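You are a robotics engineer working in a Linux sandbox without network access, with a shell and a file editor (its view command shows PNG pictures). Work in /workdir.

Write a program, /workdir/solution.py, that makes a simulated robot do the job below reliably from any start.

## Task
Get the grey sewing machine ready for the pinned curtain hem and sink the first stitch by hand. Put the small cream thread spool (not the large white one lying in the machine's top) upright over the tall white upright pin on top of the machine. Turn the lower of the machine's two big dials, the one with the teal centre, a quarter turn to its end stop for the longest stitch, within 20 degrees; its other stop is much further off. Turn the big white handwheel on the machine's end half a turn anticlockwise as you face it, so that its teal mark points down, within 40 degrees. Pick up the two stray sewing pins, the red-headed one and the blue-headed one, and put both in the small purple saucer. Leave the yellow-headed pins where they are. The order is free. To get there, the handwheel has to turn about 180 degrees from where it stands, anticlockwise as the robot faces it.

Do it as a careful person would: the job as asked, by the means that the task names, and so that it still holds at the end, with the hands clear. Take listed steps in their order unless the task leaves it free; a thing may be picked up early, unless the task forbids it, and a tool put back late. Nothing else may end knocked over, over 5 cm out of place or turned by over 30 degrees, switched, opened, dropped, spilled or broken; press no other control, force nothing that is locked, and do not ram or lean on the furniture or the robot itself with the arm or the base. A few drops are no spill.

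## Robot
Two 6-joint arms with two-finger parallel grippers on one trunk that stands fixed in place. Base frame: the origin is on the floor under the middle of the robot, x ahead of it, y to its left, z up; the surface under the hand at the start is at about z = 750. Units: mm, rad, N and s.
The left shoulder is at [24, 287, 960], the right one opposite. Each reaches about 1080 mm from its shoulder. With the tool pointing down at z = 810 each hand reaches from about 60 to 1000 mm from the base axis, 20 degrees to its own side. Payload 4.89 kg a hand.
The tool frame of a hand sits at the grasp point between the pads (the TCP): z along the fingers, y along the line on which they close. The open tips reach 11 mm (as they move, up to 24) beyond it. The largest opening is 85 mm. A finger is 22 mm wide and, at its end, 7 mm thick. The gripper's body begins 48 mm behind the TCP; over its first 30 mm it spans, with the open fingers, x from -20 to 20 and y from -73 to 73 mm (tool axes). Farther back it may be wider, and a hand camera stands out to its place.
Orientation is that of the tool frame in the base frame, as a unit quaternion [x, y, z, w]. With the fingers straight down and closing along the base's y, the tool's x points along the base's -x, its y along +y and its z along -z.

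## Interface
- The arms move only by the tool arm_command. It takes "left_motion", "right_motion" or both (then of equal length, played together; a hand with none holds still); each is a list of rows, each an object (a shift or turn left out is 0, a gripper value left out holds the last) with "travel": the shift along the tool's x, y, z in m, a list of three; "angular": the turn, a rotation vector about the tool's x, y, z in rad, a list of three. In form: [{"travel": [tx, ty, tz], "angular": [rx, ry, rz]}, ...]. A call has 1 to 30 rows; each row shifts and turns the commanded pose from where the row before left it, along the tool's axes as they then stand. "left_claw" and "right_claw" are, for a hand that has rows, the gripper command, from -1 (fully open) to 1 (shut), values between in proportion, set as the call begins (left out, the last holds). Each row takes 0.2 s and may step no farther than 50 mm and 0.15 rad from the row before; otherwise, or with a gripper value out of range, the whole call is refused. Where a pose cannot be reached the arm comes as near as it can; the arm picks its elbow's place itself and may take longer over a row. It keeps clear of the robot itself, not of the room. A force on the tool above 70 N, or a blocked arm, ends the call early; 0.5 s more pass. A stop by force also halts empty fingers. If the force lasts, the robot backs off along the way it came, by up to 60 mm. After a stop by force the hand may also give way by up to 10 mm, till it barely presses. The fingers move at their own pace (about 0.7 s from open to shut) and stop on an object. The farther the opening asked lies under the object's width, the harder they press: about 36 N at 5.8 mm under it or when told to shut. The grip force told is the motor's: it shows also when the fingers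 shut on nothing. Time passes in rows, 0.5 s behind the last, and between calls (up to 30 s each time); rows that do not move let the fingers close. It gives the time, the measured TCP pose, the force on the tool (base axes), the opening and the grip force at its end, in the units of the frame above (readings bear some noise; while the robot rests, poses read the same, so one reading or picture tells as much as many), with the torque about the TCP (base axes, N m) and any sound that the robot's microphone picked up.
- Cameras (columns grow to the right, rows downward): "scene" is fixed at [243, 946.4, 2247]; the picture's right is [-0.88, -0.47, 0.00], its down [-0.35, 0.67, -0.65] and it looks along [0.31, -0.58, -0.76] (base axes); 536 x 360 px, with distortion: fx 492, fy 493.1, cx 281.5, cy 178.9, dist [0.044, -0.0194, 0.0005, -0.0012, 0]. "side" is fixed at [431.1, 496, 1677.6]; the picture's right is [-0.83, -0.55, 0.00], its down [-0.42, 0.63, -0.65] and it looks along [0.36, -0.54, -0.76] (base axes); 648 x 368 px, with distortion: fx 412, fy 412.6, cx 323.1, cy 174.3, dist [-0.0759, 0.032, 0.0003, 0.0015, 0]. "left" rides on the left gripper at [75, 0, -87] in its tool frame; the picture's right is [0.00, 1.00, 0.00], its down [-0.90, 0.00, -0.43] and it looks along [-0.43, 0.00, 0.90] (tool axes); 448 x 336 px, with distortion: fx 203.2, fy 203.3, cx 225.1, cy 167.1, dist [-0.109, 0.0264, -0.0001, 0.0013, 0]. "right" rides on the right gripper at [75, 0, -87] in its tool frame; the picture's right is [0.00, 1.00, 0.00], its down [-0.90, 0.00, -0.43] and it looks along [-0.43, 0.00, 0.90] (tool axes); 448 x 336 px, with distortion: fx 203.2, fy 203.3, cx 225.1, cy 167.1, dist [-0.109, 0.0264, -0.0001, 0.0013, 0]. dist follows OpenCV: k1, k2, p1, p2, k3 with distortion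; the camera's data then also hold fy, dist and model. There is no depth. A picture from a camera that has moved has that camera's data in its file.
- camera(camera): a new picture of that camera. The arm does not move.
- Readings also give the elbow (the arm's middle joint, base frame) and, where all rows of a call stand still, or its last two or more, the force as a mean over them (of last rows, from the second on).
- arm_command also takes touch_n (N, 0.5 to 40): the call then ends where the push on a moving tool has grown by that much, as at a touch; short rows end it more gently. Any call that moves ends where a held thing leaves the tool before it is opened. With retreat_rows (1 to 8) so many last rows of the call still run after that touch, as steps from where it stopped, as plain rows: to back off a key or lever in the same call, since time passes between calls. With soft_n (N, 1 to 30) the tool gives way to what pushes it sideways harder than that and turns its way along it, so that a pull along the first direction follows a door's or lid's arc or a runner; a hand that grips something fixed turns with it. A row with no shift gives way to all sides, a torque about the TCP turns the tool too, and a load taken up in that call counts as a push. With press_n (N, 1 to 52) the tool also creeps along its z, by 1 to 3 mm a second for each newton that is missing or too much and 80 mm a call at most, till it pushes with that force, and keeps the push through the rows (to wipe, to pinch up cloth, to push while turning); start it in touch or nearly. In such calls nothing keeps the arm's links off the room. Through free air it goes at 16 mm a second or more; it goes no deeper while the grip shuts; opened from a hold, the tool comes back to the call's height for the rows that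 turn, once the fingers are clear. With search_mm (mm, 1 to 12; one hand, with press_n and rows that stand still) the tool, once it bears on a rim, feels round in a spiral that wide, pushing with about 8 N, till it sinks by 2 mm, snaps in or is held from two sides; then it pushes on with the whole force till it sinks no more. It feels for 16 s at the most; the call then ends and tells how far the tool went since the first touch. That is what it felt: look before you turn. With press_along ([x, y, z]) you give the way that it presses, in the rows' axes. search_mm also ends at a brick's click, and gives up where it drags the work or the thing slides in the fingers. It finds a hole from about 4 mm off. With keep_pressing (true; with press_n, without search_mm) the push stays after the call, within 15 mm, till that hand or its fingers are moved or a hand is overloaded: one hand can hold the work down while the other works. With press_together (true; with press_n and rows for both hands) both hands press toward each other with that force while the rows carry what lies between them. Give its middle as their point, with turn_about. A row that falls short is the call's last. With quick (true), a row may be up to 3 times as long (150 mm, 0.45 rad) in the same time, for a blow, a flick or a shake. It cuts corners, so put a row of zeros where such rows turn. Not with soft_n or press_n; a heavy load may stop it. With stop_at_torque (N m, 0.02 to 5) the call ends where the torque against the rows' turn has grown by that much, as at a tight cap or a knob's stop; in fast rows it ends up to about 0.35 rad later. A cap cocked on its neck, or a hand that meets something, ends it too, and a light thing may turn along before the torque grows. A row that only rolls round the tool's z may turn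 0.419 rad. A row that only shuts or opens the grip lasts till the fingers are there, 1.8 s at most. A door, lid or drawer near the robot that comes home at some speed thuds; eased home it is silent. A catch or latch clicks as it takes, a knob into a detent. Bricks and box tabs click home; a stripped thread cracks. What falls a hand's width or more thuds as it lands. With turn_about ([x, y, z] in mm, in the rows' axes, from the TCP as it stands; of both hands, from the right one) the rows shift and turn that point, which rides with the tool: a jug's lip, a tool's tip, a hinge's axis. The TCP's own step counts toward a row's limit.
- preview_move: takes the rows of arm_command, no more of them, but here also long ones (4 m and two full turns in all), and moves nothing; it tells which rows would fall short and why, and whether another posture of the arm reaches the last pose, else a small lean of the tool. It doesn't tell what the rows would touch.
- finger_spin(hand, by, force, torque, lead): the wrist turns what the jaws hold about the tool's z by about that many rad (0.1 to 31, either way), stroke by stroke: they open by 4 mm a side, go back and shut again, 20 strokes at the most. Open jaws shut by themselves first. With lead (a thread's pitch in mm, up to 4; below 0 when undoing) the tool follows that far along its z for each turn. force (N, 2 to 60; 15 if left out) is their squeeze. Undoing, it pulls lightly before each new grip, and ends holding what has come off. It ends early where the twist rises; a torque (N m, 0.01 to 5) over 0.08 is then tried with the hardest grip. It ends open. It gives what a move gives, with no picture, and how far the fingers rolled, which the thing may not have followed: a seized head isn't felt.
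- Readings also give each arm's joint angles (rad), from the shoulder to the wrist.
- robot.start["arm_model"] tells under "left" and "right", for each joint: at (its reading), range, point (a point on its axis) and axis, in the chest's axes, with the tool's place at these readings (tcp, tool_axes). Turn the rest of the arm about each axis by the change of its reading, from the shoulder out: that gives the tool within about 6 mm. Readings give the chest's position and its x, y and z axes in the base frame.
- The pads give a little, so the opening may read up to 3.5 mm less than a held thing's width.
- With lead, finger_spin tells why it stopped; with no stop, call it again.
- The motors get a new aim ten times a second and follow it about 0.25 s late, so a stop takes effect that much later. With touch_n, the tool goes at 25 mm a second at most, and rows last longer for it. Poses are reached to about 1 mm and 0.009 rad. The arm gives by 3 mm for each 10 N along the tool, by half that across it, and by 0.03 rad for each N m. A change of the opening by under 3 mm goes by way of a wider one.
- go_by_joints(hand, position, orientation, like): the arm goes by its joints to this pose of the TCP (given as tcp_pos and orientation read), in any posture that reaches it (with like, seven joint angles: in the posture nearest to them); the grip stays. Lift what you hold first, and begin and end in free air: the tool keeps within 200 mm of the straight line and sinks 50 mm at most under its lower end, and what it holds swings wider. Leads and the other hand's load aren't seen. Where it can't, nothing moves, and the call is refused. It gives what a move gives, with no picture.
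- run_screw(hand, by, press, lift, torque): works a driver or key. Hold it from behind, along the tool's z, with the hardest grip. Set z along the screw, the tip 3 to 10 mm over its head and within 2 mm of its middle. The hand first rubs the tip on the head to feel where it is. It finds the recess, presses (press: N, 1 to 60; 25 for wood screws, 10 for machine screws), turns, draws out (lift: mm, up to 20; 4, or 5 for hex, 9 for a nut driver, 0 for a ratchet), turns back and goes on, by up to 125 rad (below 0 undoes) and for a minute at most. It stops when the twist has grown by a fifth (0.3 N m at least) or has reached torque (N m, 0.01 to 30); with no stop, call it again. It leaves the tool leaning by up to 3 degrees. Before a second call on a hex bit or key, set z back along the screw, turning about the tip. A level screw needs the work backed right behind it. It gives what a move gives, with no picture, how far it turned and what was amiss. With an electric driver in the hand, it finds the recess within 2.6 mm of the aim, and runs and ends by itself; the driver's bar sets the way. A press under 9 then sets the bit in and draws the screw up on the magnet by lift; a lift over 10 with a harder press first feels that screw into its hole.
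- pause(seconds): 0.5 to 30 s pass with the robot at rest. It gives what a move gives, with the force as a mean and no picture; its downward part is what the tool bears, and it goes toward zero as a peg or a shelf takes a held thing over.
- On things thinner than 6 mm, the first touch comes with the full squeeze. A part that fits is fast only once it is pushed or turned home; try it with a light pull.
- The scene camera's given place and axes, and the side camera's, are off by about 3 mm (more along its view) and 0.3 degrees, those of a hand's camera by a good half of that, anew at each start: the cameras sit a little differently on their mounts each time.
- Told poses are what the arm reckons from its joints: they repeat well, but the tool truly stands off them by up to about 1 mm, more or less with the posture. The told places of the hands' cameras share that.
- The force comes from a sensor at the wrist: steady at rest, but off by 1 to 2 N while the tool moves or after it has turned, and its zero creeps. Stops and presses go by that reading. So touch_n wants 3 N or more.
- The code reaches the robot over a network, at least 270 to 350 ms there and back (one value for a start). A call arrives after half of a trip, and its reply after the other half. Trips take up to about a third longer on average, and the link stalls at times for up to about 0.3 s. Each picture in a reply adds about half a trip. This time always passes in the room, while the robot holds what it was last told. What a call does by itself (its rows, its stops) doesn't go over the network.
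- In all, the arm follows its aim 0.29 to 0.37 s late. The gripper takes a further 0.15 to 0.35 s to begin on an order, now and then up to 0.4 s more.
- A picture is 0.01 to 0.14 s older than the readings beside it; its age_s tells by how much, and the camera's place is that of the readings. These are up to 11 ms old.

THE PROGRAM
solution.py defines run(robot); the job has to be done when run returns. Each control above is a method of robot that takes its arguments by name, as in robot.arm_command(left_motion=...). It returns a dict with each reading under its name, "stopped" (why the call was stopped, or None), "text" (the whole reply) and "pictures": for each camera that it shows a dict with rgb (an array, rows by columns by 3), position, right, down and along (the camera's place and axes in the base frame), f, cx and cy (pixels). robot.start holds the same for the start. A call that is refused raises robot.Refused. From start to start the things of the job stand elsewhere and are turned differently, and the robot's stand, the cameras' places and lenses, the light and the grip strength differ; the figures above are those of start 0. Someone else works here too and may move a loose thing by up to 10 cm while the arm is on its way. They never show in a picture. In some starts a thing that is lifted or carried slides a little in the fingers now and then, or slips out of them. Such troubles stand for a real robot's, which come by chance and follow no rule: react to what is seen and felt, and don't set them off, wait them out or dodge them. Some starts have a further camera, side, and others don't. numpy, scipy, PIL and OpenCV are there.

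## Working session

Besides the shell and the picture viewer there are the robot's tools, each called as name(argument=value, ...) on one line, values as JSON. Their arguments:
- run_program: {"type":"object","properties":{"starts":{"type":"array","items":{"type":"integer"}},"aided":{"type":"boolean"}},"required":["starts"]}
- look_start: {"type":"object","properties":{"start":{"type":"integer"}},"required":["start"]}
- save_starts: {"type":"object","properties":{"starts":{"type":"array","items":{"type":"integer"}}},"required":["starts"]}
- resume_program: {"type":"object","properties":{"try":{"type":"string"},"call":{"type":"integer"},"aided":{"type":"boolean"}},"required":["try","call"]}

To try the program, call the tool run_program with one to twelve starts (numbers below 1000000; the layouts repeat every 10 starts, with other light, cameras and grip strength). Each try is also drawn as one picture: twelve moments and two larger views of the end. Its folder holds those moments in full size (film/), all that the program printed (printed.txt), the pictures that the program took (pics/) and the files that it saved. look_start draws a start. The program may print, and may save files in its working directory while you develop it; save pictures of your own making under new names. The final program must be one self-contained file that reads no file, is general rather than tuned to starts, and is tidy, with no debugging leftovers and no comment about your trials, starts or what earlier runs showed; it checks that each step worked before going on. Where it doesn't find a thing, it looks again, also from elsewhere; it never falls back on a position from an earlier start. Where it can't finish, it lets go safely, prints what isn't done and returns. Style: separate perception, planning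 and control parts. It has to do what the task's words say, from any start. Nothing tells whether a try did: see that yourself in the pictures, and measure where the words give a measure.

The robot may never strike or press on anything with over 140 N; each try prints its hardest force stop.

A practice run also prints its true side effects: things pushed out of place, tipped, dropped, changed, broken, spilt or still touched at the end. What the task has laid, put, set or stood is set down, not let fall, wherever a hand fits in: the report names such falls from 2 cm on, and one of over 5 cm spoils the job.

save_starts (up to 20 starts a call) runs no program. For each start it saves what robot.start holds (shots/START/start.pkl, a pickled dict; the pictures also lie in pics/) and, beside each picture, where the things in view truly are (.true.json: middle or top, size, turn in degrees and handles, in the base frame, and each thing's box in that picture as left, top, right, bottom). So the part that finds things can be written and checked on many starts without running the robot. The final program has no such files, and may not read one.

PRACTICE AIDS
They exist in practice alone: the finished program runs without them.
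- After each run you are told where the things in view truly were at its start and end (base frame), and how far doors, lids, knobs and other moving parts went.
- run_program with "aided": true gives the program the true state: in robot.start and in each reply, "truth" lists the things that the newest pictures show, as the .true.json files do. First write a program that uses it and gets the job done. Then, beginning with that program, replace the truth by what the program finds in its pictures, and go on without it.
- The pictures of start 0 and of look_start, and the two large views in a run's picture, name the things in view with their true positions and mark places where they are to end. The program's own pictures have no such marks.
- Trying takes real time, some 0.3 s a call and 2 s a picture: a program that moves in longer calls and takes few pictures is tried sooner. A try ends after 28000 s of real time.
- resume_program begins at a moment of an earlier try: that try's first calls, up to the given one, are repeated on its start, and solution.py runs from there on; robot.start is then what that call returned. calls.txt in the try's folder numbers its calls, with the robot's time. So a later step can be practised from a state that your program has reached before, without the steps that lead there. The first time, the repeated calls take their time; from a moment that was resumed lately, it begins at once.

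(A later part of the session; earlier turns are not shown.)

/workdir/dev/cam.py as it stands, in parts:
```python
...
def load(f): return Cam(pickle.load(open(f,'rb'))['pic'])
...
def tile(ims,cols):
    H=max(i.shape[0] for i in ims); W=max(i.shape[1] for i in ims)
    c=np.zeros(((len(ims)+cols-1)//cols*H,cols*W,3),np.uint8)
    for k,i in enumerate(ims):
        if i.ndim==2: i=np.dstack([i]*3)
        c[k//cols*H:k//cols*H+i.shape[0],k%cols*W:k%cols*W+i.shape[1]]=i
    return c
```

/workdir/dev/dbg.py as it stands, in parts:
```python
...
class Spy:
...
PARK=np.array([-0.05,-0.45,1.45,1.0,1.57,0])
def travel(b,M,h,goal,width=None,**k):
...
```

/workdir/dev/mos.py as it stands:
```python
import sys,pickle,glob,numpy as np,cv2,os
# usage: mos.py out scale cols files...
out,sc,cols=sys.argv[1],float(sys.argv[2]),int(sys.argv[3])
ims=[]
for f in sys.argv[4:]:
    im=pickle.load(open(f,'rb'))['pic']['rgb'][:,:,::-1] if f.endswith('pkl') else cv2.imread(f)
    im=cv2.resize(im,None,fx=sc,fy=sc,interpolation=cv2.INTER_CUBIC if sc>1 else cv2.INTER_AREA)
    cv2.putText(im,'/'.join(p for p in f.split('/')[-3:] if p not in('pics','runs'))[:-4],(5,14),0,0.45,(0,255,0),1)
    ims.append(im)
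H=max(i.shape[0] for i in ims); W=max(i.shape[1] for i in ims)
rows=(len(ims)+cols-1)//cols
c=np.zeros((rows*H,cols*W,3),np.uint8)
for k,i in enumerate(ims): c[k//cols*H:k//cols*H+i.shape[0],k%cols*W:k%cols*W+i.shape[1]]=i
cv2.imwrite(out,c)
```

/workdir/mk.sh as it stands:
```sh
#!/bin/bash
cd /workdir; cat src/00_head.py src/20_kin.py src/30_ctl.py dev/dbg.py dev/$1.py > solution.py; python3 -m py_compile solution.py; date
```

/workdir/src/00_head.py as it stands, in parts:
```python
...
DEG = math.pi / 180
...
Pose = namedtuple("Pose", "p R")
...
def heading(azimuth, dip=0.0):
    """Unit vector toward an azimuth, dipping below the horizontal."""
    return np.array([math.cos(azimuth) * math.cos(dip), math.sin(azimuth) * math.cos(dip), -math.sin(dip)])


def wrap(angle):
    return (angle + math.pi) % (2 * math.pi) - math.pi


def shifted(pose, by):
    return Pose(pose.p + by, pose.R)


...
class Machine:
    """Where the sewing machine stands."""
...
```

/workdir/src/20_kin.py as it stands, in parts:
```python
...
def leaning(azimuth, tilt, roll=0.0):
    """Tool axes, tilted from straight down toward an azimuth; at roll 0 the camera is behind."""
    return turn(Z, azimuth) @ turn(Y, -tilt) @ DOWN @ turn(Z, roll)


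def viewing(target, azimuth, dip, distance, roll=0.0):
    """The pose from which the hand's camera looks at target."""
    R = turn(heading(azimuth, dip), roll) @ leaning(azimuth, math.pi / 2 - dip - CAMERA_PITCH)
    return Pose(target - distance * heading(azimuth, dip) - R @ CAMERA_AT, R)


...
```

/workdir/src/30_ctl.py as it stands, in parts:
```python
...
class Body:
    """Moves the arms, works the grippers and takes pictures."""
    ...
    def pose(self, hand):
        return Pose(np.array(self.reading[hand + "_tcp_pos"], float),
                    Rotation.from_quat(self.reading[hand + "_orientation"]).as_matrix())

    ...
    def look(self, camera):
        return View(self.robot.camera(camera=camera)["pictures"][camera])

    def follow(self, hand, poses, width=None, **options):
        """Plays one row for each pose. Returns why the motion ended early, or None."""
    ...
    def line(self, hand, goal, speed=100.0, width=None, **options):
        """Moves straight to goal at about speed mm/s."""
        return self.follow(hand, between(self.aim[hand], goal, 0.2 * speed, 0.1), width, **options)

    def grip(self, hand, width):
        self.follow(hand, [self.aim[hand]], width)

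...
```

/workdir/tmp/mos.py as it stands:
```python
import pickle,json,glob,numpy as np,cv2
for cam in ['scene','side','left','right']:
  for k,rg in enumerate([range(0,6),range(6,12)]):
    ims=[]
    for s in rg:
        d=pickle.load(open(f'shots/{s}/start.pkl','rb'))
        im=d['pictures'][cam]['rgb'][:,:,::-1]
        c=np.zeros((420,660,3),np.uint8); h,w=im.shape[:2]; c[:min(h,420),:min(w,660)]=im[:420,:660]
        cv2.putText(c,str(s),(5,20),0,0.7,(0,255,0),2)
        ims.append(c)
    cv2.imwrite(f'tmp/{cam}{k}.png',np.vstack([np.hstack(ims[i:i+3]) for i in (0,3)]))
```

```bash
cd /workdir; cat > dev/e4.py <<'E'
def sp(foot,az,t,roll=0,h=32):
    R=leaning(az*DEG,t*DEG,roll*DEG); return Pose(foot+Z*h-8*R[:,2],R)
def run(robot):
    robot=Spy(robot); b=Body(robot); T=robot.truth
    M=Machine(*T['handwheel']['pivot'][:2],-.18)
    travel(b,M,'left',PARK)
    h='right'
    foot=np.array(T['thread spool']['centre'])-28*Z
    seat=np.array(T['upright spool pin']['top'])
    travel(b,M,h,sp(seat+75*Z,-65,30)); b.look(h)
    G=sp(foot,20,30)
    travel(b,M,h,shifted(G,-70*G.R[:,2])); b.look(h)
    b.line(h,G,50); b.look(h)
    b.grip(h,0); b.look(h)
    b.line(h,shifted(G,60*Z)); b.look(h)
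    travel(b,M,h,sp(seat+100*Z+M.v*170,-65,30)); b.look(h)
    b.line(h,sp(seat+75*Z,-65,30)); b.look(h); b.look('scene')
    b.line(h,sp(seat+62*Z,-65,30)); b.look(h)
    st=b.line(h,sp(seat-3*Z,-65,30),20,touch_n=4); b.look(h)
    if b.pose(h).p[2]>sp(seat+20*Z,-65,30).p[2]:
        b.follow(h,[b.aim[h]]*3,press_n=8,search_mm=5,press_along=(-b.aim[h].R.T@Z).tolist()); b.look(h)
    b.grip(h,50)
    b.line(h,shifted(b.aim[h],-70*b.aim[h].R[:,2])); b.look(h)
    travel(b,M,h,PARK,spool_placed=True)
    h='left'
    off=M.origin-[792,-241,750]
    pins={}
    for x,y in[(760,200),(760,40),(860,200),(840,60)]:
        travel(b,M,h,viewing(np.array([x,y,750.])+off,-20*DEG,70*DEG,200)); b.look(h)
        for t in robot.pins: pins[tuple(t['centre'])]=t
    sc=np.array(T['small saucer']['centre'])
    for k,t in enumerate(pins.values()):
        yaw=t['yaw']*DEG; c=np.array([*t['centre'][:2],750]); head=c+18.5*heading(yaw)
        az=wrap(2*yaw)/2
        R=leaning(az,0); at=head-heading(yaw)*(4 if k==0 else 16)
        G=Pose(at+Z*24.4,R)
        travel(b,M,h,shifted(G,60*Z),width=18); b.look(h)
        b.line(h,shifted(G,8*Z)); b.look(h)
        b.line(h,shifted(G,-5*Z),5,touch_n=3)
        b.line(h,shifted(b.aim[h],0.8*Z)); b.look(h)
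        b.grip(h,0); b.look(h)
        b.line(h,shifted(G,50*Z),50); b.look(h)
        R=leaning(-15*DEG,15*DEG)
        travel(b,M,h,Pose(sc+Z*55-24.4*R[:,2],R)); b.look(h)
        b.line(h,Pose(sc+Z*4-24.4*R[:,2],R),25,touch_n=3); b.look(h)
        b.grip(h,15)
        b.line(h,Pose(sc+Z*60-24.4*R[:,2],R)); b.look(h)
E
./mk.sh e4
```

```text
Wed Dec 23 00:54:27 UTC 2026
```

run_program(starts=[2], aided=true)

```text
start 2: the program ran to its end; ended at 210 s after 140 calls; force stops 0; side effects: pin dish was pushed out of place; spare pin was pushed out of place; picture: runs/005_start2/film.png
truly, at the start (base frame, mm): thread spool middle [851.0, 134.0, 778.0], turned -130.0 degrees; upright spool pin top [772.0, -332.0, 1038.0], turned 170.0 degrees; stitch length dial middle [823.0, -241.0, 883.0], turned to 150.0 degrees (shut 0.0, open 240.0); handwheel middle [728.0, -289.0, 976.0], turned to 0.0 degrees (shut 0.0, open 360.0); small saucer middle [942.0, 225.0, 757.0], turned 69.0 degrees
truly, at the end (base frame, mm): thread spool middle [772.0, -332.0, 1066.0], turned 145.0 degrees; upright spool pin top [772.0, -332.0, 1038.0], turned 170.0 degrees; stitch length dial middle [823.0, -241.0, 883.0], turned to 150.0 degrees (shut 0.0, open 240.0); handwheel middle [728.0, -289.0, 976.0], turned to 0.0 degrees (shut 0.0, open 360.0); loose pin middle [831.0, 225.0, 751.0], turned 148.0 degrees; small saucer middle [941.0, 225.0, 757.0], turned 67.0 degrees; loose pin middle [952.0, 236.0, 755.0], turned 152.0 degrees; pin dish middle [970.0, 291.0, 765.0], turned 147.0 degrees; loose pin middle [980.0, 320.0, 756.0], turned -28.0 degrees; loose pin middle [976.0, 321.0, 756.0], turned 153.0 degrees; loose pin middle [981.0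, 322.0, 755.0], turned 152.0 degrees; loose pin middle [993.0, 318.0, 755.0], turned 143.0 degrees; blue fabric scrap middle [980.0, 342.0, 751.0], its own corners [[1070.0, 290.0, 751.0], [1060.0, 396.0, 751.0], [895.0, 390.0, 751.0], [905.0, 284.0, 751.0]], 100% lying open; green clip jaw middle [795.0, 315.0, 759.0], turned to -0.0 degrees (shut 0.0, open 32.0); sewing clip middle [795.0, 315.0, 754.0], turned -110.0 degrees; red clip jaw middle [757.0, 280.0, 759.0], turned to -0.0 degrees (shut 0.0, open 32.0)
truly, parts that move: stitch length dial turns from 0 (shut) to 240 (open) degrees: 150 at the start, 150 to 150 on the way, 150 at the end; handwheel turns from 0 (shut) to 360 (open) degrees: 0 at the start, 0 to 0 on the way, 0 at the end; stitch width wheel turns from 0 (shut) to 100 (open) degrees: 50 at the start, 50 to 50 on the way, 50 at the end; stitch dial turns from 0 (shut) to 180 (open) degrees: 0 at the start, 0 to 0 on the way, 0 at the end; needle position wheel turns from 0 (shut) to 100 (open) degrees: 50 at the start, 50 to 50 on the way, 50 at the end; thread tension wheel turns from 0 (shut) to 100 (open) degrees: 50 at the start, 50 to 50 on the way, 50 at the end; reverse lever slides from 0 (shut) to 13 (open) mm: -0 at the start, -0 to -0 on the way, -0 at the end; start stop button slides from 0 (shut) to 3 (open) mm: -0 at the start, -0 to -0 on the way, -0 at the end
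```

```bash
cd /workdir; cat runs/005*/log.txt | sed "s/('h dial', 150.0)//; s/('dwheel', 0.0)//" | cut -c1-240
```

```text
1 2.5 left 8 {} [311.5, 298.3, 1312.5] F [0.1, -0.2, 0.7] T [0.05, 0.0, 0.02] w 85.2 0.1 None []
   route 2 err [ 0.  -0.  -0.1] [-0.0051 -0.0041 -0.    ]
2 6.6 right 15 {} [770.3, -328.3, 1151.8] F [1.2, 3.6, 5.2] T [-0.08, 0.35, -0.16] w 85.2 0.0 None []
   route 2 err [-0.   0.1 -0.1] [-0.0026  0.0002  0.0018]
3 camera right [(' spool', ([851.0, 134.0, 778.0], -130.0, 0)), , ]
4 12.2 right 21 {} [814.3, 120.7, 850.0] F [2.7, -3.2, 0.7] T [0.43, 0.36, 0.3] w 85.2 0.0 None []
   route 4 err [-0.1  0.   0.5] [ 0.0004 -0.0023  0.0005]
5 camera right [(' spool', ([851.0, 134.0, 778.0], -130.0, 0)), , , ('se pin', ([832.0, 225.0, 751.0], 148.0, 2)), ('se pin', ([714.0, 146.0, 751.0], -177.0, 2))]
6 15.3 right 8 {} [848.0, 132.3, 789.2] F [2.2, -3.2, 1.0] T [0.41, 0.32, 0.29] w 85.2 0.1 None []
7 camera right [(' spool', ([851.0, 134.0, 778.0], -130.0, 0)), , , ('se pin', ([832.0, 225.0, 751.0], 148.0, 2))]
8 17.8 right 1 {'right_claw': 1.0} [848.0, 132.2, 789.3] F [2.3, -3.2, 0.5] T [0.41, 0.3, 0.29] w 28.8 38.4 None []
9 camera right [(' spool', ([851.0, 134.0, 778.0], -130.0, 0)), , , ('se pin', ([832.0, 225.0, 751.0], 148.0, 2))]
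10 19.9 right 3 {} [848.0, 131.9, 848.6] F [2.8, -3.5, 0.3] T [0.47, 0.35, 0.3] w 28.8 39.0 None []
11 camera right [(' spool', ([851.0, 133.0, 838.0], -130.0, 0)), , , ('se pin', ([832.0, 225.0, 751.0], 148.0, 2))]
12 24.4 right 15 {} [800.6, -161.4, 1177.1] F [1.7, 3.8, 5.0] T [-0.09, 0.41, -0.22] w 28.8 38.2 None []
   route 2 err [-0.1 -0.3  0.2] [-0.0014  0.0012 -0.0012]
13 camera right [(' spool', ([802.0, -164.0, 1166.0], 145.0, 0)), , ]
14 27.6 right 9 {} [770.0, -328.1, 1152.3] F [1.5, 4.1, 4.7] T [-0.15, 0.37, -0.22] w 28.8 39.0 None []
15 camera right [(' spool', ([771.0, -331.0, 1141.0], 145.0, 0)), , ]
16 camera scene [(' spool', ([771.0, -331.0, 1141.0], 145.0, 0)), , ]
17 29.9 right 1 {} [770.5, -328.8, 1139.1] F [1.5, 3.8, 5.4] T [-0.06, 0.41, -0.18] w 28.8 38.9 None []
18 camera right [(' spool', ([772.0, -332.0, 1128.0], 145.0, 0)), , ]
19 35.0 right 17 {'touch_n': 4} [770.8, -328.9, 1076.7] F [0.1, 0.0, 0.5] T [-0.07, -0.04, 0.0] w 28.8 39.0 stopped in row 17 (right hand): the force on the tool changed by as much as was asked; the commanded pose now lies on the row's line
20 camera right [(' spool', ([772.0, -332.0, 1066.0], 145.0, 0)), , ]
21 37.4 right 1 {'right_claw': -0.18} [770.7, -328.9, 1076.7] F [0.0, 0.1, -0.5] T [-0.04, -0.02, -0.01] w 50.4 0.1 None []
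22 39.2 right 4 {} [755.7, -297.1, 1136.6] F [0.0, -0.4, -0.8] T [0.0, -0.05, 0.0] w 50.4 0.0 None []
23 camera right [(' spool', ([772.0, -332.0, 1066.0], 145.0, 0)), , ]
24 43.8 right 15 {} [310.9, -297.8, 1311.8] F [-1.3, -4.2, -5.6] T [0.57, -0.27, -0.04] w 50.4 0.0 None []
   route 2 err [-0.6  0.3 -0.8] [ 0.0012 -0.002   0.002 ]
25 49.2 left 22 {} [709.4, 149.3, 845.4] F [-0.3, -0.6, 0.0] T [0.09, -0.05, 0.0] w 85.2 0.0 None []
   route 2 err [ 1.4 -1.4  1.2] [-0.0029 -0.0021  0.0031]
26 camera left [(' spool', ([772.0, -332.0, 1066.0], 145.0, 0)), , , ('se pin', ([714.0, 146.0, 751.0], -177.0, 2)), ('se pin', ([668.0, 261.0, 755.0], 82.0, 2)), ('se pin', ([620.0, 267.0, 755.0], -82.0, 2)), ('se pin', ([652.0, 273.0, 755
27 51.6 left 5 {} [709.1, -10.8, 845.6] F [-0.3, -0.9, 0.6] T [0.12, -0.05, 0.0] w 85.2 0.1 None []
   route 2 err [ 1.1 -1.5  1.4] [-0.001  -0.0024  0.003 ]
28 camera left [(' spool', ([772.0, -332.0, 1066.0], 145.0, 0)), , , ('se pin', ([832.0, 225.0, 751.0], 148.0, 2)), ('se pin', ([714.0, 146.0, 751.0], -177.0, 2))]
29 54.3 left 6 {} [809.2, 149.7, 845.1] F [-0.4, -0.5, -1.0] T [0.08, -0.06, 0.01] w 85.2 0.2 None []
   route 2 err [ 1.2 -1.   0.9] [-0.0049 -0.0017  0.0032]
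30 camera left [(' spool', ([772.0, -332.0, 1066.0], 145.0, 0)), , , ('se pin', ([832.0, 225.0, 751.0], 148.0, 2)), ('se pin', ([714.0, 146.0, 751.0], -177.0, 2))]
31 56.8 left 5 {} [789.0, 8.8, 845.2] F [0.6, 0.0, 0.4] T [-0.02, 0.11, -0.01] w 85.2 0.0 None []
   route 2 err [ 1.  -1.9  1. ] [-0.001  -0.0024  0.003 ]
32 camera left [(' spool', ([772.0, -332.0, 1066.0], 145.0, 0)), , , ('se pin', ([832.0, 225.0, 751.0], 148.0, 2)), ('se pin', ([714.0, 146.0, 751.0], -177.0, 2))]
33 59.4 left 6 {'left_claw': 0.58} [700.5, 143.7, 835.5] F [0.5, 0.4, 0.4] T [-0.04, 0.08, 0.02] w 17.7 0.1 None []
   route 2 err [ 1.  -1.5  1.1] [-0.008  -0.0002  0.0016]
34 camera left [(' spool', ([772.0, -332.0, 1066.0], 145.0, 0)), , , ('se pin', ([714.0, 146.0, 751.0], -177.0, 2)), ('se pin', ([668.0, 261.0, 755.0], 82.0, 2)), ('se pin', ([620.0, 267.0, 755.0], -82.0, 2)), ('se pin', ([652.0, 273.0, 755
35 61.6 left 3 {} [700.9, 143.7, 783.4] F [0.1, 0.1, 0.2] T [0.0, 0.01, 0.02] w 17.7 0.0 None []
36 camera left [(' spool', ([772.0, -332.0, 1066.0], 145.0, 0)), , , ('se pin', ([714.0, 146.0, 751.0], -177.0, 2)), ('se pin', ([668.0, 261.0, 755.0], 82.0, 2)), ('se pin', ([620.0, 267.0, 755.0], -82.0, 2)), ('se pin', ([652.0, 273.0, 755
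37 65.4 left 13 {'touch_n': 3} [701.2, 143.6, 774.5] F [0.0, 0.6, 0.1] T [-0.09, -0.02, -0.01] w 17.7 0.1 stopped in row 12 (left hand): the force on the tool changed by as much as was asked; the commanded pose now lies on the row's line, a
38 66.6 left 1 {} [701.2, 143.6, 775.7] F [-0.4, 0.1, -1.2] T [-0.03, -0.06, 0.0] w 17.7 0.0 None []
39 camera left [(' spool', ([772.0, -332.0, 1066.0], 145.0, 0)), , , ('se pin', ([714.0, 146.0, 751.0], -177.0, 2)), ('se pin', ([668.0, 261.0, 755.0], 82.0, 2)), ('se pin', ([620.0, 267.0, 755.0], -82.0, 2)), ('se pin', ([652.0, 273.0, 755
40 68.7 left 1 {'left_claw': 1.0} [701.2, 143.6, 775.8] F [-0.8, 0.3, -0.6] T [-0.04, -0.1, -0.02] w 3.6 34.1 None []
41 camera left [(' spool', ([772.0, -332.0, 1066.0], 145.0, 0)), , , ('se pin', ([714.0, 145.0, 751.0], -175.0, 2)), ('se pin', ([668.0, 261.0, 755.0], 82.0, 2)), ('se pin', ([620.0, 267.0, 755.0], -82.0, 2)), ('se pin', ([652.0, 273.0, 755
42 71.2 left 5 {} [699.5, 145.6, 824.3] F [-0.4, -0.3, -0.6] T [0.04, -0.04, -0.03] w 3.6 34.4 None []
43 camera left [(' spool', ([772.0, -332.0, 1066.0], 145.0, 0)), , , ('se pin', ([712.0, 147.0, 800.0], -175.0, 3)), ('se pin', ([668.0, 261.0, 755.0], 82.0, 2)), ('se pin', ([620.0, 267.0, 755.0], -82.0, 2)), ('se pin', ([652.0, 273.0, 755
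44 74.6 left 9 {} [936.4, 226.8, 834.7] F [-1.0, -0.3, 0.5] T [0.04, -0.13, -0.03] w 3.6 34.1 None []
   route 2 err [ 0.5  0.2 -0.9] [ 0.0023  0.0005 -0.0009]
45 camera left [(' spool', ([772.0, -332.0, 1066.0], 145.0, 0)), , , ('se pin', ([832.0, 225.0, 751.0], 148.0, 2)), ('se pin', ([954.0, 222.0, 814.0], 165.0, 13))]
46 78.3 left 11 {'touch_n': 3} [935.9, 226.4, 783.4] F [0.7, 0.5, -0.6] T [-0.06, 0.09, -0.01] w 3.6 34.8 None []
47 camera left [(' spool', ([772.0, -332.0, 1066.0], 145.0, 0)), , , ('se pin', ([832.0, 225.0, 751.0], 148.0, 2)), ('se pin', ([953.0, 222.0, 763.0], 165.0, 13))]
48 80.3 left 1 {'left_claw': 0.65} [935.8, 226.5, 783.3] F [0.1, 0.5, -0.3] T [-0.07, 0.02, 0.0] w 14.7 0.1 None []
49 81.9 left 3 {} [935.6, 226.6, 839.3] F [-0.4, 0.2, -0.5] T [-0.05, -0.09, -0.02] w 14.7 0.1 None []
50 camera left [(' spool', ([772.0, -332.0, 1066.0], 145.0, 0)), , , ('se pin', ([832.0, 225.0, 751.0], 148.0, 2)), ('se pin', ([950.0, 224.0, 755.0], 166.0, 2))]
51 86.2 left 14 {'left_claw': 0.58} [668.6, 263.3, 834.4] F [1.1, 2.4, -1.0] T [-0.28, 0.17, 0.09] w 18.0 0.1 None []
   route 2 err [ 0.3 -0.2  0. ] [-0.0015 -0.0013 -0.002 ]
52 camera left [(' spool', ([772.0, -332.0, 1066.0], 145.0, 0)), , , ('se pin', ([832.0, 225.0, 751.0], 148.0, 2)), ('se pin', ([668.0, 261.0, 755.0], 82.0, 2)), ('se pin', ([652.0, 273.0, 755.0], 73.0, 2)), ('se pin', ([633.0, 272.0, 755.0
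53 88.3 left 3 {} [668.7, 263.9, 781.9] F [1.4, 2.3, -0.5] T [-0.31, 0.23, 0.1] w 18.0 0.0 None []
54 camera left [(' spool', ([772.0, -332.0, 1066.0], 145.0, 0)), , , ('se pin', ([832.0, 225.0, 751.0], 148.0, 2)), ('se pin', ([668.0, 261.0, 755.0], 82.0, 2)), ('se pin', ([633.0, 272.0, 755.0], 76.0, 2)), ('se pin', ([620.0, 267.0, 755.0
55 91.0 left 13 {'touch_n': 3} [668.4, 264.1, 778.2] F [0.1, 0.8, 0.3] T [-0.1, 0.02, 0.0] w 18.0 0.1 stopped in row 7 (left hand): the force on the tool changed by as much as was asked; the commanded pose now lies on the row's line, as far
56 92.2 left 1 {} [668.5, 263.9, 779.4] F [-0.6, 0.4, -0.4] T [-0.05, -0.1, 0.0] w 18.0 0.2 None []
57 camera left [(' spool', ([772.0, -332.0, 1066.0], 145.0, 0)), , , ('se pin', ([832.0, 225.0, 751.0], 148.0, 2)), ('se pin', ([668.0, 261.0, 755.0], 82.0, 2)), ('se pin', ([633.0, 272.0, 755.0], 76.0, 2)), ('se pin', ([620.0, 267.0, 755.0
58 94.5 left 1 {'left_claw': 1.0} [668.3, 263.9, 780.0] F [0.0, 1.0, 1.7] T [-0.1, -0.01, -0.02] w 0.0 28.9 None []
59 camera left [(' spool', ([772.0, -332.0, 1066.0], 145.0, 0)), , , ('se pin', ([832.0, 225.0, 751.0], 148.0, 2)), ('se pin', ([668.0, 261.0, 755.0], 82.0, 2)), ('se pin', ([652.0, 273.0, 755.0], 73.0, 2)), ('se pin', ([633.0, 272.0, 755.0
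60 96.3 left 5 {} [668.7, 264.0, 784.8] F [0.1, 0.8, 0.7] T [-0.12, 0.01, 0.01] w 0.0 31.6 stopped in row 3 (left hand): the held thing left the tool; the commanded pose is now the measured one ['stopped in row 3 (left hand): the held thing
61 camera left [(' spool', ([772.0, -332.0, 1066.0], 145.0, 0)), , , ('se pin', ([832.0, 225.0, 751.0], 148.0, 2)), ('se pin', ([652.0, 273.0, 755.0], 73.0, 2)), ('se pin', ([633.0, 272.0, 755.0], 76.0, 2)), ('se pin', ([620.0, 267.0, 755.0
62 100.6 left 14 {} [935.3, 225.8, 836.0] F [-1.1, -2.3, 0.5] T [0.29, -0.16, -0.01] w 0.0 30.7 None []
   route 2 err [-0.6 -0.8  0.4] [ 0.0009  0.0007 -0.0051]
63 camera left [(' spool', ([772.0, -332.0, 1066.0], 145.0, 0)), , , ('se pin', ([832.0, 225.0, 751.0], 148.0, 2)), ('se pin', ([950.0, 224.0, 755.0], 166.0, 2))]
64 104.3 left 11 {'touch_n': 3} [935.5, 226.2, 784.3] F [0.0, 0.1, 0.1] T [-0.01, 0.0, -0.01] w 0.0 31.6 None []
65 camera left [(' spool', ([772.0, -332.0, 1066.0], 145.0, 0)), , , ('se pin', ([832.0, 225.0, 751.0], 148.0, 2)), ('se pin', ([950.0, 224.0, 755.0], 166.0, 2))]
66 106.3 left 1 {'left_claw': 0.65} [935.4, 226.2, 784.3] F [0.2, 0.3, 0.0] T [-0.02, 0.03, -0.01] w 14.7 0.0 None []
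67 107.9 left 3 {} [935.4, 226.4, 840.5] F [0.4, 0.2, -0.5] T [-0.05, 0.03, -0.02] w 14.7 0.1 None []
68 camera left [(' spool', ([772.0, -332.0, 1066.0], 145.0, 0)), , , ('se pin', ([832.0, 225.0, 751.0], 148.0, 2)), ('se pin', ([950.0, 224.0, 755.0], 166.0, 2))]
69 111.8 left 12 {'left_claw': 0.58} [619.4, 264.5, 834.3] F [1.5, -2.7, 0.7] T [0.38, 0.24, -0.03] w 18.0 0.2 None []
   route 2 err [-0.9 -0.  -0.1] [-0.0024 -0.0058 -0.0024]
70 camera left [(' spool', ([772.0, -332.0, 1066.0], 145.0, 0)), , , ('se pin', ([832.0, 225.0, 751.0], 148.0, 2)), ('se pin', ([648.0, 271.0, 755.0], -89.0, 2)), ('se pin', ([660.0, 275.0, 755.0], 70.0, 2)), ('se pin', ([680.0, 273.0, 755.
71 113.9 left 3 {} [620.3, 264.1, 782.2] F [1.2, -2.9, 0.8] T [0.38, 0.07, -0.01] w 18.0 0.1 None []
72 camera left [(' spool', ([772.0, -332.0, 1066.0], 145.0, 0)), , , ('se pin', ([832.0, 225.0, 751.0], 148.0, 2)), ('se pin', ([647.0, 272.0, 755.0], -89.0, 2)), ('se pin', ([659.0, 275.0, 755.0], 70.0, 2)), ('se pin', ([678.0, 274.0, 755.
73 116.7 left 13 {'touch_n': 3} [620.6, 264.2, 778.2] F [-0.9, 0.1, 0.6] T [-0.03, -0.15, -0.02] w 18.0 0.1 stopped in row 7 (left hand): the force on the tool changed by as much as was asked; the commanded pose now lies on the row's line, 
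74 117.9 left 1 {} [620.6, 264.3, 779.4] F [-1.1, -0.1, 0.4] T [0.01, -0.15, -0.01] w 18.0 0.0 None []
75 camera left [(' spool', ([772.0, -332.0, 1066.0], 145.0, 0)), , , ('se pin', ([832.0, 225.0, 751.0], 148.0, 2)), ('se pin', ([646.0, 272.0, 755.0], -88.0, 2)), ('se pin', ([658.0, 275.0, 755.0], 70.0, 2)), ('se pin', ([677.0, 274.0, 755.
76 120.0 left 1 {'left_claw': 1.0} [620.4, 264.9, 781.1] F [-0.2, 0.3, 3.5] T [0.15, -0.41, 0.04] w 9.3 38.3 None []
77 camera left [(' spool', ([772.0, -332.0, 1066.0], 145.0, 0)), , , ('se pin', ([832.0, 225.0, 751.0], 148.0, 2)), ('se pin', ([642.0, 274.0, 756.0], -81.0, 2)), ('se pin', ([653.0, 278.0, 756.0], 77.0, 2)), ('se pin', ([672.0, 279.0, 756.
78 122.5 left 5 {} [620.0, 264.9, 824.2] F [-0.7, -0.1, -1.6] T [0.0, -0.04, -0.04] w 4.8 37.0 None []
79 camera left [(' spool', ([772.0, -332.0, 1066.0], 145.0, 0)), , , ('se pin', ([832.0, 225.0, 751.0], 148.0, 2)), ('se pin', ([684.0, 280.0, 768.0], 92.0, 26)), ('se pin', ([688.0, 277.0, 767.0], -81.0, 26)), ('se pin', ([689.0, 279.0, 76
80 126.4 left 12 {} [935.2, 227.1, 834.8] F [-0.9, 2.3, -1.1] T [-0.36, -0.09, -0.06] w 4.8 36.2 None []
   route 2 err [-0.7  0.5 -0.8] [ 0.0065 -0.     -0.0023]
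81 camera left [(' spool', ([772.0, -332.0, 1066.0], 145.0, 0)), , , ('se pin', ([832.0, 225.0, 751.0], 148.0, 2)), ('se pin', ([950.0, 224.0, 755.0], 166.0, 2)), ('se pin', ([965.0, 291.0, 778.0], -17.0, 31)), ('se pin', ([962.0, 291.0, 77
82 128.9 left 11 {'touch_n': 3} [935.3, 226.9, 816.3] F [0.3, 0.4, -1.5] T [-0.04, 0.03, 0.01] w 4.8 36.0 stopped in row 6 (left hand): the force on the tool changed by as much as was asked; the commanded pose now lies on the row's line, as
83 camera left [(' spool', ([772.0, -332.0, 1066.0], 145.0, 0)), , , ('se pin', ([832.0, 225.0, 751.0], 148.0, 2)), ('se pin', ([950.0, 224.0, 755.0], 166.0, 2)), ('se pin', ([965.0, 291.0, 760.0], -17.0, 31)), ('se pin', ([962.0, 291.0, 76
84 131.0 left 1 {'left_claw': 0.65} [935.3, 226.8, 816.7] F [0.1, -0.1, -0.3] T [0.04, -0.01, 0.01] w 14.7 0.1 None []
85 132.4 left 2 {} [936.2, 227.2, 840.6] F [-0.4, 0.9, -0.6] T [-0.13, -0.09, -0.06] w 14.7 0.0 None []
86 camera left [(' spool', ([772.0, -332.0, 1066.0], 145.0, 0)), , , ('se pin', ([832.0, 225.0, 751.0], 148.0, 2)), ('se pin', ([950.0, 225.0, 755.0], 166.0, 12)), ('se pin', ([973.0, 304.0, 756.0], -28.0, 16)), ('se pin', ([969.0, 305.0, 7
87 136.5 left 13 {'left_claw': 0.58} [652.6, 274.5, 834.9] F [1.6, 2.7, -0.7] T [-0.36, 0.22, 0.08] w 18.0 0.0 None []
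   route 2 err [-0.1 -0.9  0.5] [-0.0012  0.0016  0.0029]
88 camera left [(' spool', ([772.0, -332.0, 1066.0], 145.0, 0)), , , ('se pin', ([832.0, 225.0, 751.0], 148.0, 2))]
89 138.6 left 3 {} [653.2, 274.5, 783.2] F [0.8, 3.4, -1.2] T [-0.44, 0.12, 0.1] w 18.0 0.1 None []
90 camera left [(' spool', ([772.0, -332.0, 1066.0], 145.0, 0)), , , ('se pin', ([832.0, 225.0, 751.0], 148.0, 2))]
91 142.1 left 13 {'touch_n': 3} [652.8, 274.6, 774.4] F [0.0, 0.2, 0.7] T [-0.03, -0.02, -0.01] w 18.0 0.0 stopped in row 11 (left hand): the force on the tool changed by as much as was asked; the commanded pose now lies on the row's line, 
92 143.3 left 1 {} [652.9, 274.8, 775.5] F [-0.2, -0.1, 0.4] T [0.0, -0.05, -0.01] w 18.0 0.0 None []
93 camera left [(' spool', ([772.0, -332.0, 1066.0], 145.0, 0)), , , ('se pin', ([832.0, 225.0, 751.0], 148.0, 2))]
94 145.6 left 1 {'left_claw': 1.0} [652.9, 274.7, 775.6] F [-0.4, 0.1, 0.7] T [-0.02, -0.07, -0.01] w 0.0 32.1 None []
95 camera left [(' spool', ([772.0, -332.0, 1066.0], 145.0, 0)), , , ('se pin', ([832.0, 225.0, 751.0], 148.0, 2))]
96 148.1 left 5 {} [652.5, 275.5, 824.3] F [1.1, 0.5, 0.5] T [-0.1, 0.13, -0.03] w 0.0 31.3 None []
97 camera left [(' spool', ([772.0, -332.0, 1066.0], 145.0, 0)), , , ('se pin', ([832.0, 225.0, 751.0], 148.0, 2))]
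98 152.2 left 13 {} [936.1, 227.2, 835.5] F [-0.8, -2.1, 0.9] T [0.27, -0.09, 0.0] w 0.0 31.2 None []
   route 2 err [ 0.2  0.6 -0.1] [-0.0004  0.0009  0.0047]
99 camera left [(' spool', ([772.0, -332.0, 1066.0], 145.0, 0)), , , ('se pin', ([832.0, 225.0, 751.0], 148.0, 2)), ('se pin', ([950.0, 225.0, 755.0], 166.0, 12)), ('se pin', ([973.0, 304.0, 756.0], -28.0, 16)), ('se pin', ([969.0, 305.0, 7
100 155.8 left 11 {'touch_n': 3} [935.9, 227.4, 783.9] F [0.7, -0.5, 1.0] T [0.11, 0.12, 0.0] w 0.0 32.0 None []
101 camera left [(' spool', ([772.0, -332.0, 1066.0], 145.0, 0)), , , ('se pin', ([832.0, 225.0, 751.0], 148.0, 2)), ('se pin', ([952.0, 236.0, 756.0], 151.0, 28)), ('se pin', ([973.0, 314.0, 756.0], 153.0, 13)), ('se pin', ([977.0, 314.0, 
102 157.9 left 1 {'left_claw': 0.65} [935.8, 227.4, 783.9] F [0.1, -0.4, 0.2] T [0.08, 0.0, -0.02] w 14.7 0.1 None []
103 159.5 left 3 {} [935.9, 227.5, 839.9] F [0.4, -0.2, -0.9] T [0.04, 0.04, -0.05] w 14.7 0.0 None []
104 camera left [(' spool', ([772.0, -332.0, 1066.0], 145.0, 0)), , , ('se pin', ([832.0, 225.0, 751.0], 148.0, 2)), ('se pin', ([952.0, 235.0, 755.0], 152.0, 7)), ('se pin', ([980.0, 320.0, 756.0], -28.0, 12)), ('se pin', ([976.0, 321.0, 7
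105 163.6 left 13 {'left_claw': 0.58} [633.1, 274.4, 834.3] F [0.9, 2.3, -0.7] T [-0.28, 0.14, 0.08] w 18.0 0.1 None []
   route 2 err [-0.5 -0.  -0.1] [-0.0032 -0.0025  0.0062]
106 camera left [(' spool', ([772.0, -332.0, 1066.0], 145.0, 0)), , , ('se pin', ([832.0, 225.0, 751.0], 148.0, 2))]
107 165.7 left 3 {} [633.2, 274.3, 782.4] F [2.1, 2.3, -1.2] T [-0.29, 0.3, 0.11] w 18.0 0.1 None []
108 camera left [(' spool', ([772.0, -332.0, 1066.0], 145.0, 0)), , ]
109 168.9 left 13 {'touch_n': 3} [633.4, 274.5, 774.4] F [0.3, 0.5, 1.2] T [-0.07, 0.04, -0.01] w 18.0 0.1 stopped in row 10 (left hand): the force on the tool changed by as much as was asked; the commanded pose now lies on the row's line, 
110 170.1 left 1 {} [633.1, 274.4, 775.4] F [-0.2, 0.9, 0.6] T [-0.15, -0.02, -0.02] w 18.0 0.0 None []
111 camera left [(' spool', ([772.0, -332.0, 1066.0], 145.0, 0)), , ]
112 172.1 left 1 {'left_claw': 1.0} [633.1, 274.3, 775.4] F [-0.2, 0.6, 0.7] T [-0.1, -0.03, -0.04] w 0.0 31.4 None []
113 camera left [(' spool', ([772.0, -332.0, 1066.0], 145.0, 0)), , ]
114 174.6 left 5 {} [633.0, 274.2, 824.3] F [0.2, 0.6, 0.1] T [-0.1, 0.06, -0.05] w 0.0 31.5 None []
115 camera left [(' spool', ([772.0, -332.0, 1066.0], 145.0, 0)), , , ('se pin', ([832.0, 225.0, 751.0], 148.0, 2))]
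116 178.7 left 13 {} [935.5, 226.1, 835.7] F [-1.3, -2.3, 1.1] T [0.3, -0.13, -0.05] w 0.0 31.6 None []
   route 2 err [-0.4 -0.5  0.1] [-0.0019  0.0011  0.0006]
117 camera left [(' spool', ([772.0, -332.0, 1066.0], 145.0, 0)), , , ('se pin', ([832.0, 225.0, 751.0], 148.0, 2)), ('se pin', ([952.0, 236.0, 755.0], 152.0, 3)), ('se pin', ([980.0, 320.0, 756.0], -28.0, 12)), ('se pin', ([976.0, 321.0, 7
118 182.5 left 11 {'touch_n': 3} [935.5, 226.1, 784.2] F [0.1, -0.3, -0.6] T [0.05, -0.01, 0.03] w 0.0 31.5 None []
119 camera left [(' spool', ([772.0, -332.0, 1066.0], 145.0, 0)), , , ('se pin', ([832.0, 225.0, 751.0], 148.0, 2)), ('se pin', ([952.0, 236.0, 755.0], 152.0, 3)), ('se pin', ([980.0, 320.0, 756.0], -28.0, 12)), ('se pin', ([976.0, 321.0, 7
120 184.6 left 1 {'left_claw': 0.65} [935.5, 226.1, 784.0] F [0.6, -0.2, -0.2] T [0.05, 0.06, 0.02] w 14.7 0.0 None []
121 186.2 left 3 {} [935.4, 226.4, 840.1] F [-0.2, -0.6, -0.6] T [0.09, -0.06, 0.01] w 14.7 0.1 None []
122 camera left [(' spool', ([772.0, -332.0, 1066.0], 145.0, 0)), , , ('se pin', ([832.0, 225.0, 751.0], 148.0, 2)), ('se pin', ([952.0, 236.0, 755.0], 152.0, 3)), ('se pin', ([980.0, 320.0, 756.0], -28.0, 12)), ('se pin', ([976.0, 321.0, 7
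123 188.4 left 4 {'left_claw': 0.58} [830.1, 226.0, 834.1] F [1.0, -0.7, -0.1] T [0.1, 0.13, 0.02] w 18.0 0.0 None []
   route 2 err [ 0.2 -0.3 -0.3] [ 0.0008 -0.0044 -0.0008]
124 camera left [(' spool', ([772.0, -332.0, 1066.0], 145.0, 0)), , , ('se pin', ([832.0, 225.0, 751.0], 148.0, 2)), ('se pin', ([976.0, 321.0, 756.0], 153.0, 12)), ('se pin', ([981.0, 322.0, 755.0], 152.0, 12)), ('se pin', ([980.0, 320.0, 
125 190.6 left 3 {} [830.1, 225.6, 781.9] F [0.8, -0.9, -0.1] T [0.12, 0.09, 0.02] w 18.0 0.2 None []
126 camera left [(' spool', ([772.0, -332.0, 1066.0], 145.0, 0)), , , ('se pin', ([832.0, 225.0, 751.0], 148.0, 2)), ('se pin', ([976.0, 321.0, 756.0], 153.0, 12)), ('se pin', ([981.0, 322.0, 755.0], 152.0, 12)), ('se pin', ([980.0, 320.0, 
127 194.1 left 13 {'touch_n': 3} [830.3, 225.4, 774.6] F [-0.3, -0.3, 0.7] T [0.05, -0.05, 0.02] w 18.0 0.2 stopped in row 11 (left hand): the force on the tool changed by as much as was asked; the commanded pose now lies on the row's line,
128 195.3 left 1 {} [830.4, 225.5, 775.7] F [-0.7, 0.0, 0.6] T [0.02, -0.1, 0.0] w 18.0 0.0 None []
129 camera left [(' spool', ([772.0, -332.0, 1066.0], 145.0, 0)), , , ('se pin', ([832.0, 225.0, 751.0], 148.0, 2)), ('se pin', ([976.0, 321.0, 756.0], 153.0, 12)), ('se pin', ([981.0, 322.0, 755.0], 152.0, 12)), ('se pin', ([980.0, 320.0, 
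130 197.6 left 1 {'left_claw': 1.0} [830.4, 225.5, 776.2] F [-0.1, -0.3, 0.5] T [0.03, -0.02, 0.0] w 0.0 29.5 None []
131 camera left [(' spool', ([772.0, -332.0, 1066.0], 145.0, 0)), , , ('se pin', ([832.0, 225.0, 751.0], 148.0, 2)), ('se pin', ([976.0, 321.0, 756.0], 153.0, 12)), ('se pin', ([981.0, 322.0, 755.0], 152.0, 12)), ('se pin', ([980.0, 320.0, 
132 199.4 left 5 {} [829.6, 226.6, 782.0] F [-0.3, 0.9, -0.3] T [-0.1, -0.03, 0.02] w 0.0 31.2 stopped in row 3 (left hand): the held thing left the tool; the commanded pose is now the measured one ['stopped in row 3 (left hand): the held t
133 camera left [(' spool', ([772.0, -332.0, 1066.0], 145.0, 0)), , , ('se pin', ([831.0, 225.0, 751.0], 148.0, 2)), ('se pin', ([976.0, 321.0, 756.0], 153.0, 12)), ('se pin', ([981.0, 322.0, 755.0], 152.0, 12)), ('se pin', ([980.0, 320.0, 
134 201.7 left 4 {} [936.1, 226.5, 836.2] F [-1.0, 0.4, 0.0] T [-0.03, -0.12, -0.03] w 0.0 31.1 None []
   route 2 err [ 0.2 -0.1  0.6] [-0.005   0.0035 -0.0039]
135 camera left [(' spool', ([772.0, -332.0, 1066.0], 145.0, 0)), , , ('se pin', ([831.0, 225.0, 751.0], 148.0, 2)), ('se pin', ([952.0, 236.0, 755.0], 152.0, 3)), ('se pin', ([980.0, 320.0, 756.0], -28.0, 12)), ('se pin', ([976.0, 321.0, 7
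136 205.3 left 11 {'touch_n': 3} [935.8, 226.4, 784.3] F [0.5, -0.4, 0.8] T [0.06, 0.12, 0.05] w 0.0 31.2 None []
137 camera left [(' spool', ([772.0, -332.0, 1066.0], 145.0, 0)), , , ('se pin', ([831.0, 225.0, 751.0], 148.0, 2)), ('se pin', ([952.0, 236.0, 755.0], 152.0, 3)), ('se pin', ([980.0, 320.0, 756.0], -28.0, 12)), ('se pin', ([976.0, 321.0, 7
138 207.6 left 1 {'left_claw': 0.65} [935.7, 226.5, 784.2] F [0.0, -0.6, 0.9] T [0.1, 0.04, 0.07] w 14.7 0.0 None []
139 209.2 left 3 {} [935.8, 226.6, 840.4] F [0.2, 0.3, -0.1] T [-0.05, 0.04, 0.01] w 14.7 0.0 None []
140 camera left [(' spool', ([772.0, -332.0, 1066.0], 145.0, 0)), , , ('se pin', ([831.0, 225.0, 751.0], 148.0, 2)), ('se pin', ([952.0, 236.0, 755.0], 152.0, 3)), ('se pin', ([980.0, 320.0, 756.0], -28.0, 12)), ('se pin', ([976.0, 321.0, 7
```

```bash
cd /workdir/runs/005_start2; python3 ../../dev/mos.py ../../tmp/z.png 1.0 4 v003* v005* v007* v009* v011* v013* v015* v018* v020* v023* v016*; cat > ../../tmp/a.py <<'E'
import sys; sys.path.insert(0,'/workdir/dev')
from cam import *
import glob
ims=[cv2.resize(load(glob.glob(f'v{n:03d}*')[0]).rgb[90:240,150:300,::-1],None,fx=3,fy=3,interpolation=cv2.INTER_CUBIC) for n in (34,36,43,47,50,124,126,133)]
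cv2.imwrite('/workdir/tmp/z2.png',tile(ims,4))
E
python3 ../../tmp/a.py; grep -a "^19 " log.txt | cut -c 130-420
```

```text
ght hand): the force on the tool changed by as much as was asked; the commanded pose now lies on the row's line, as far along as the tool got ["stopped in row 17 (right hand): the force on the tool changed by as much as was asked; the commanded pose now lies on the row's line, as far along 
```

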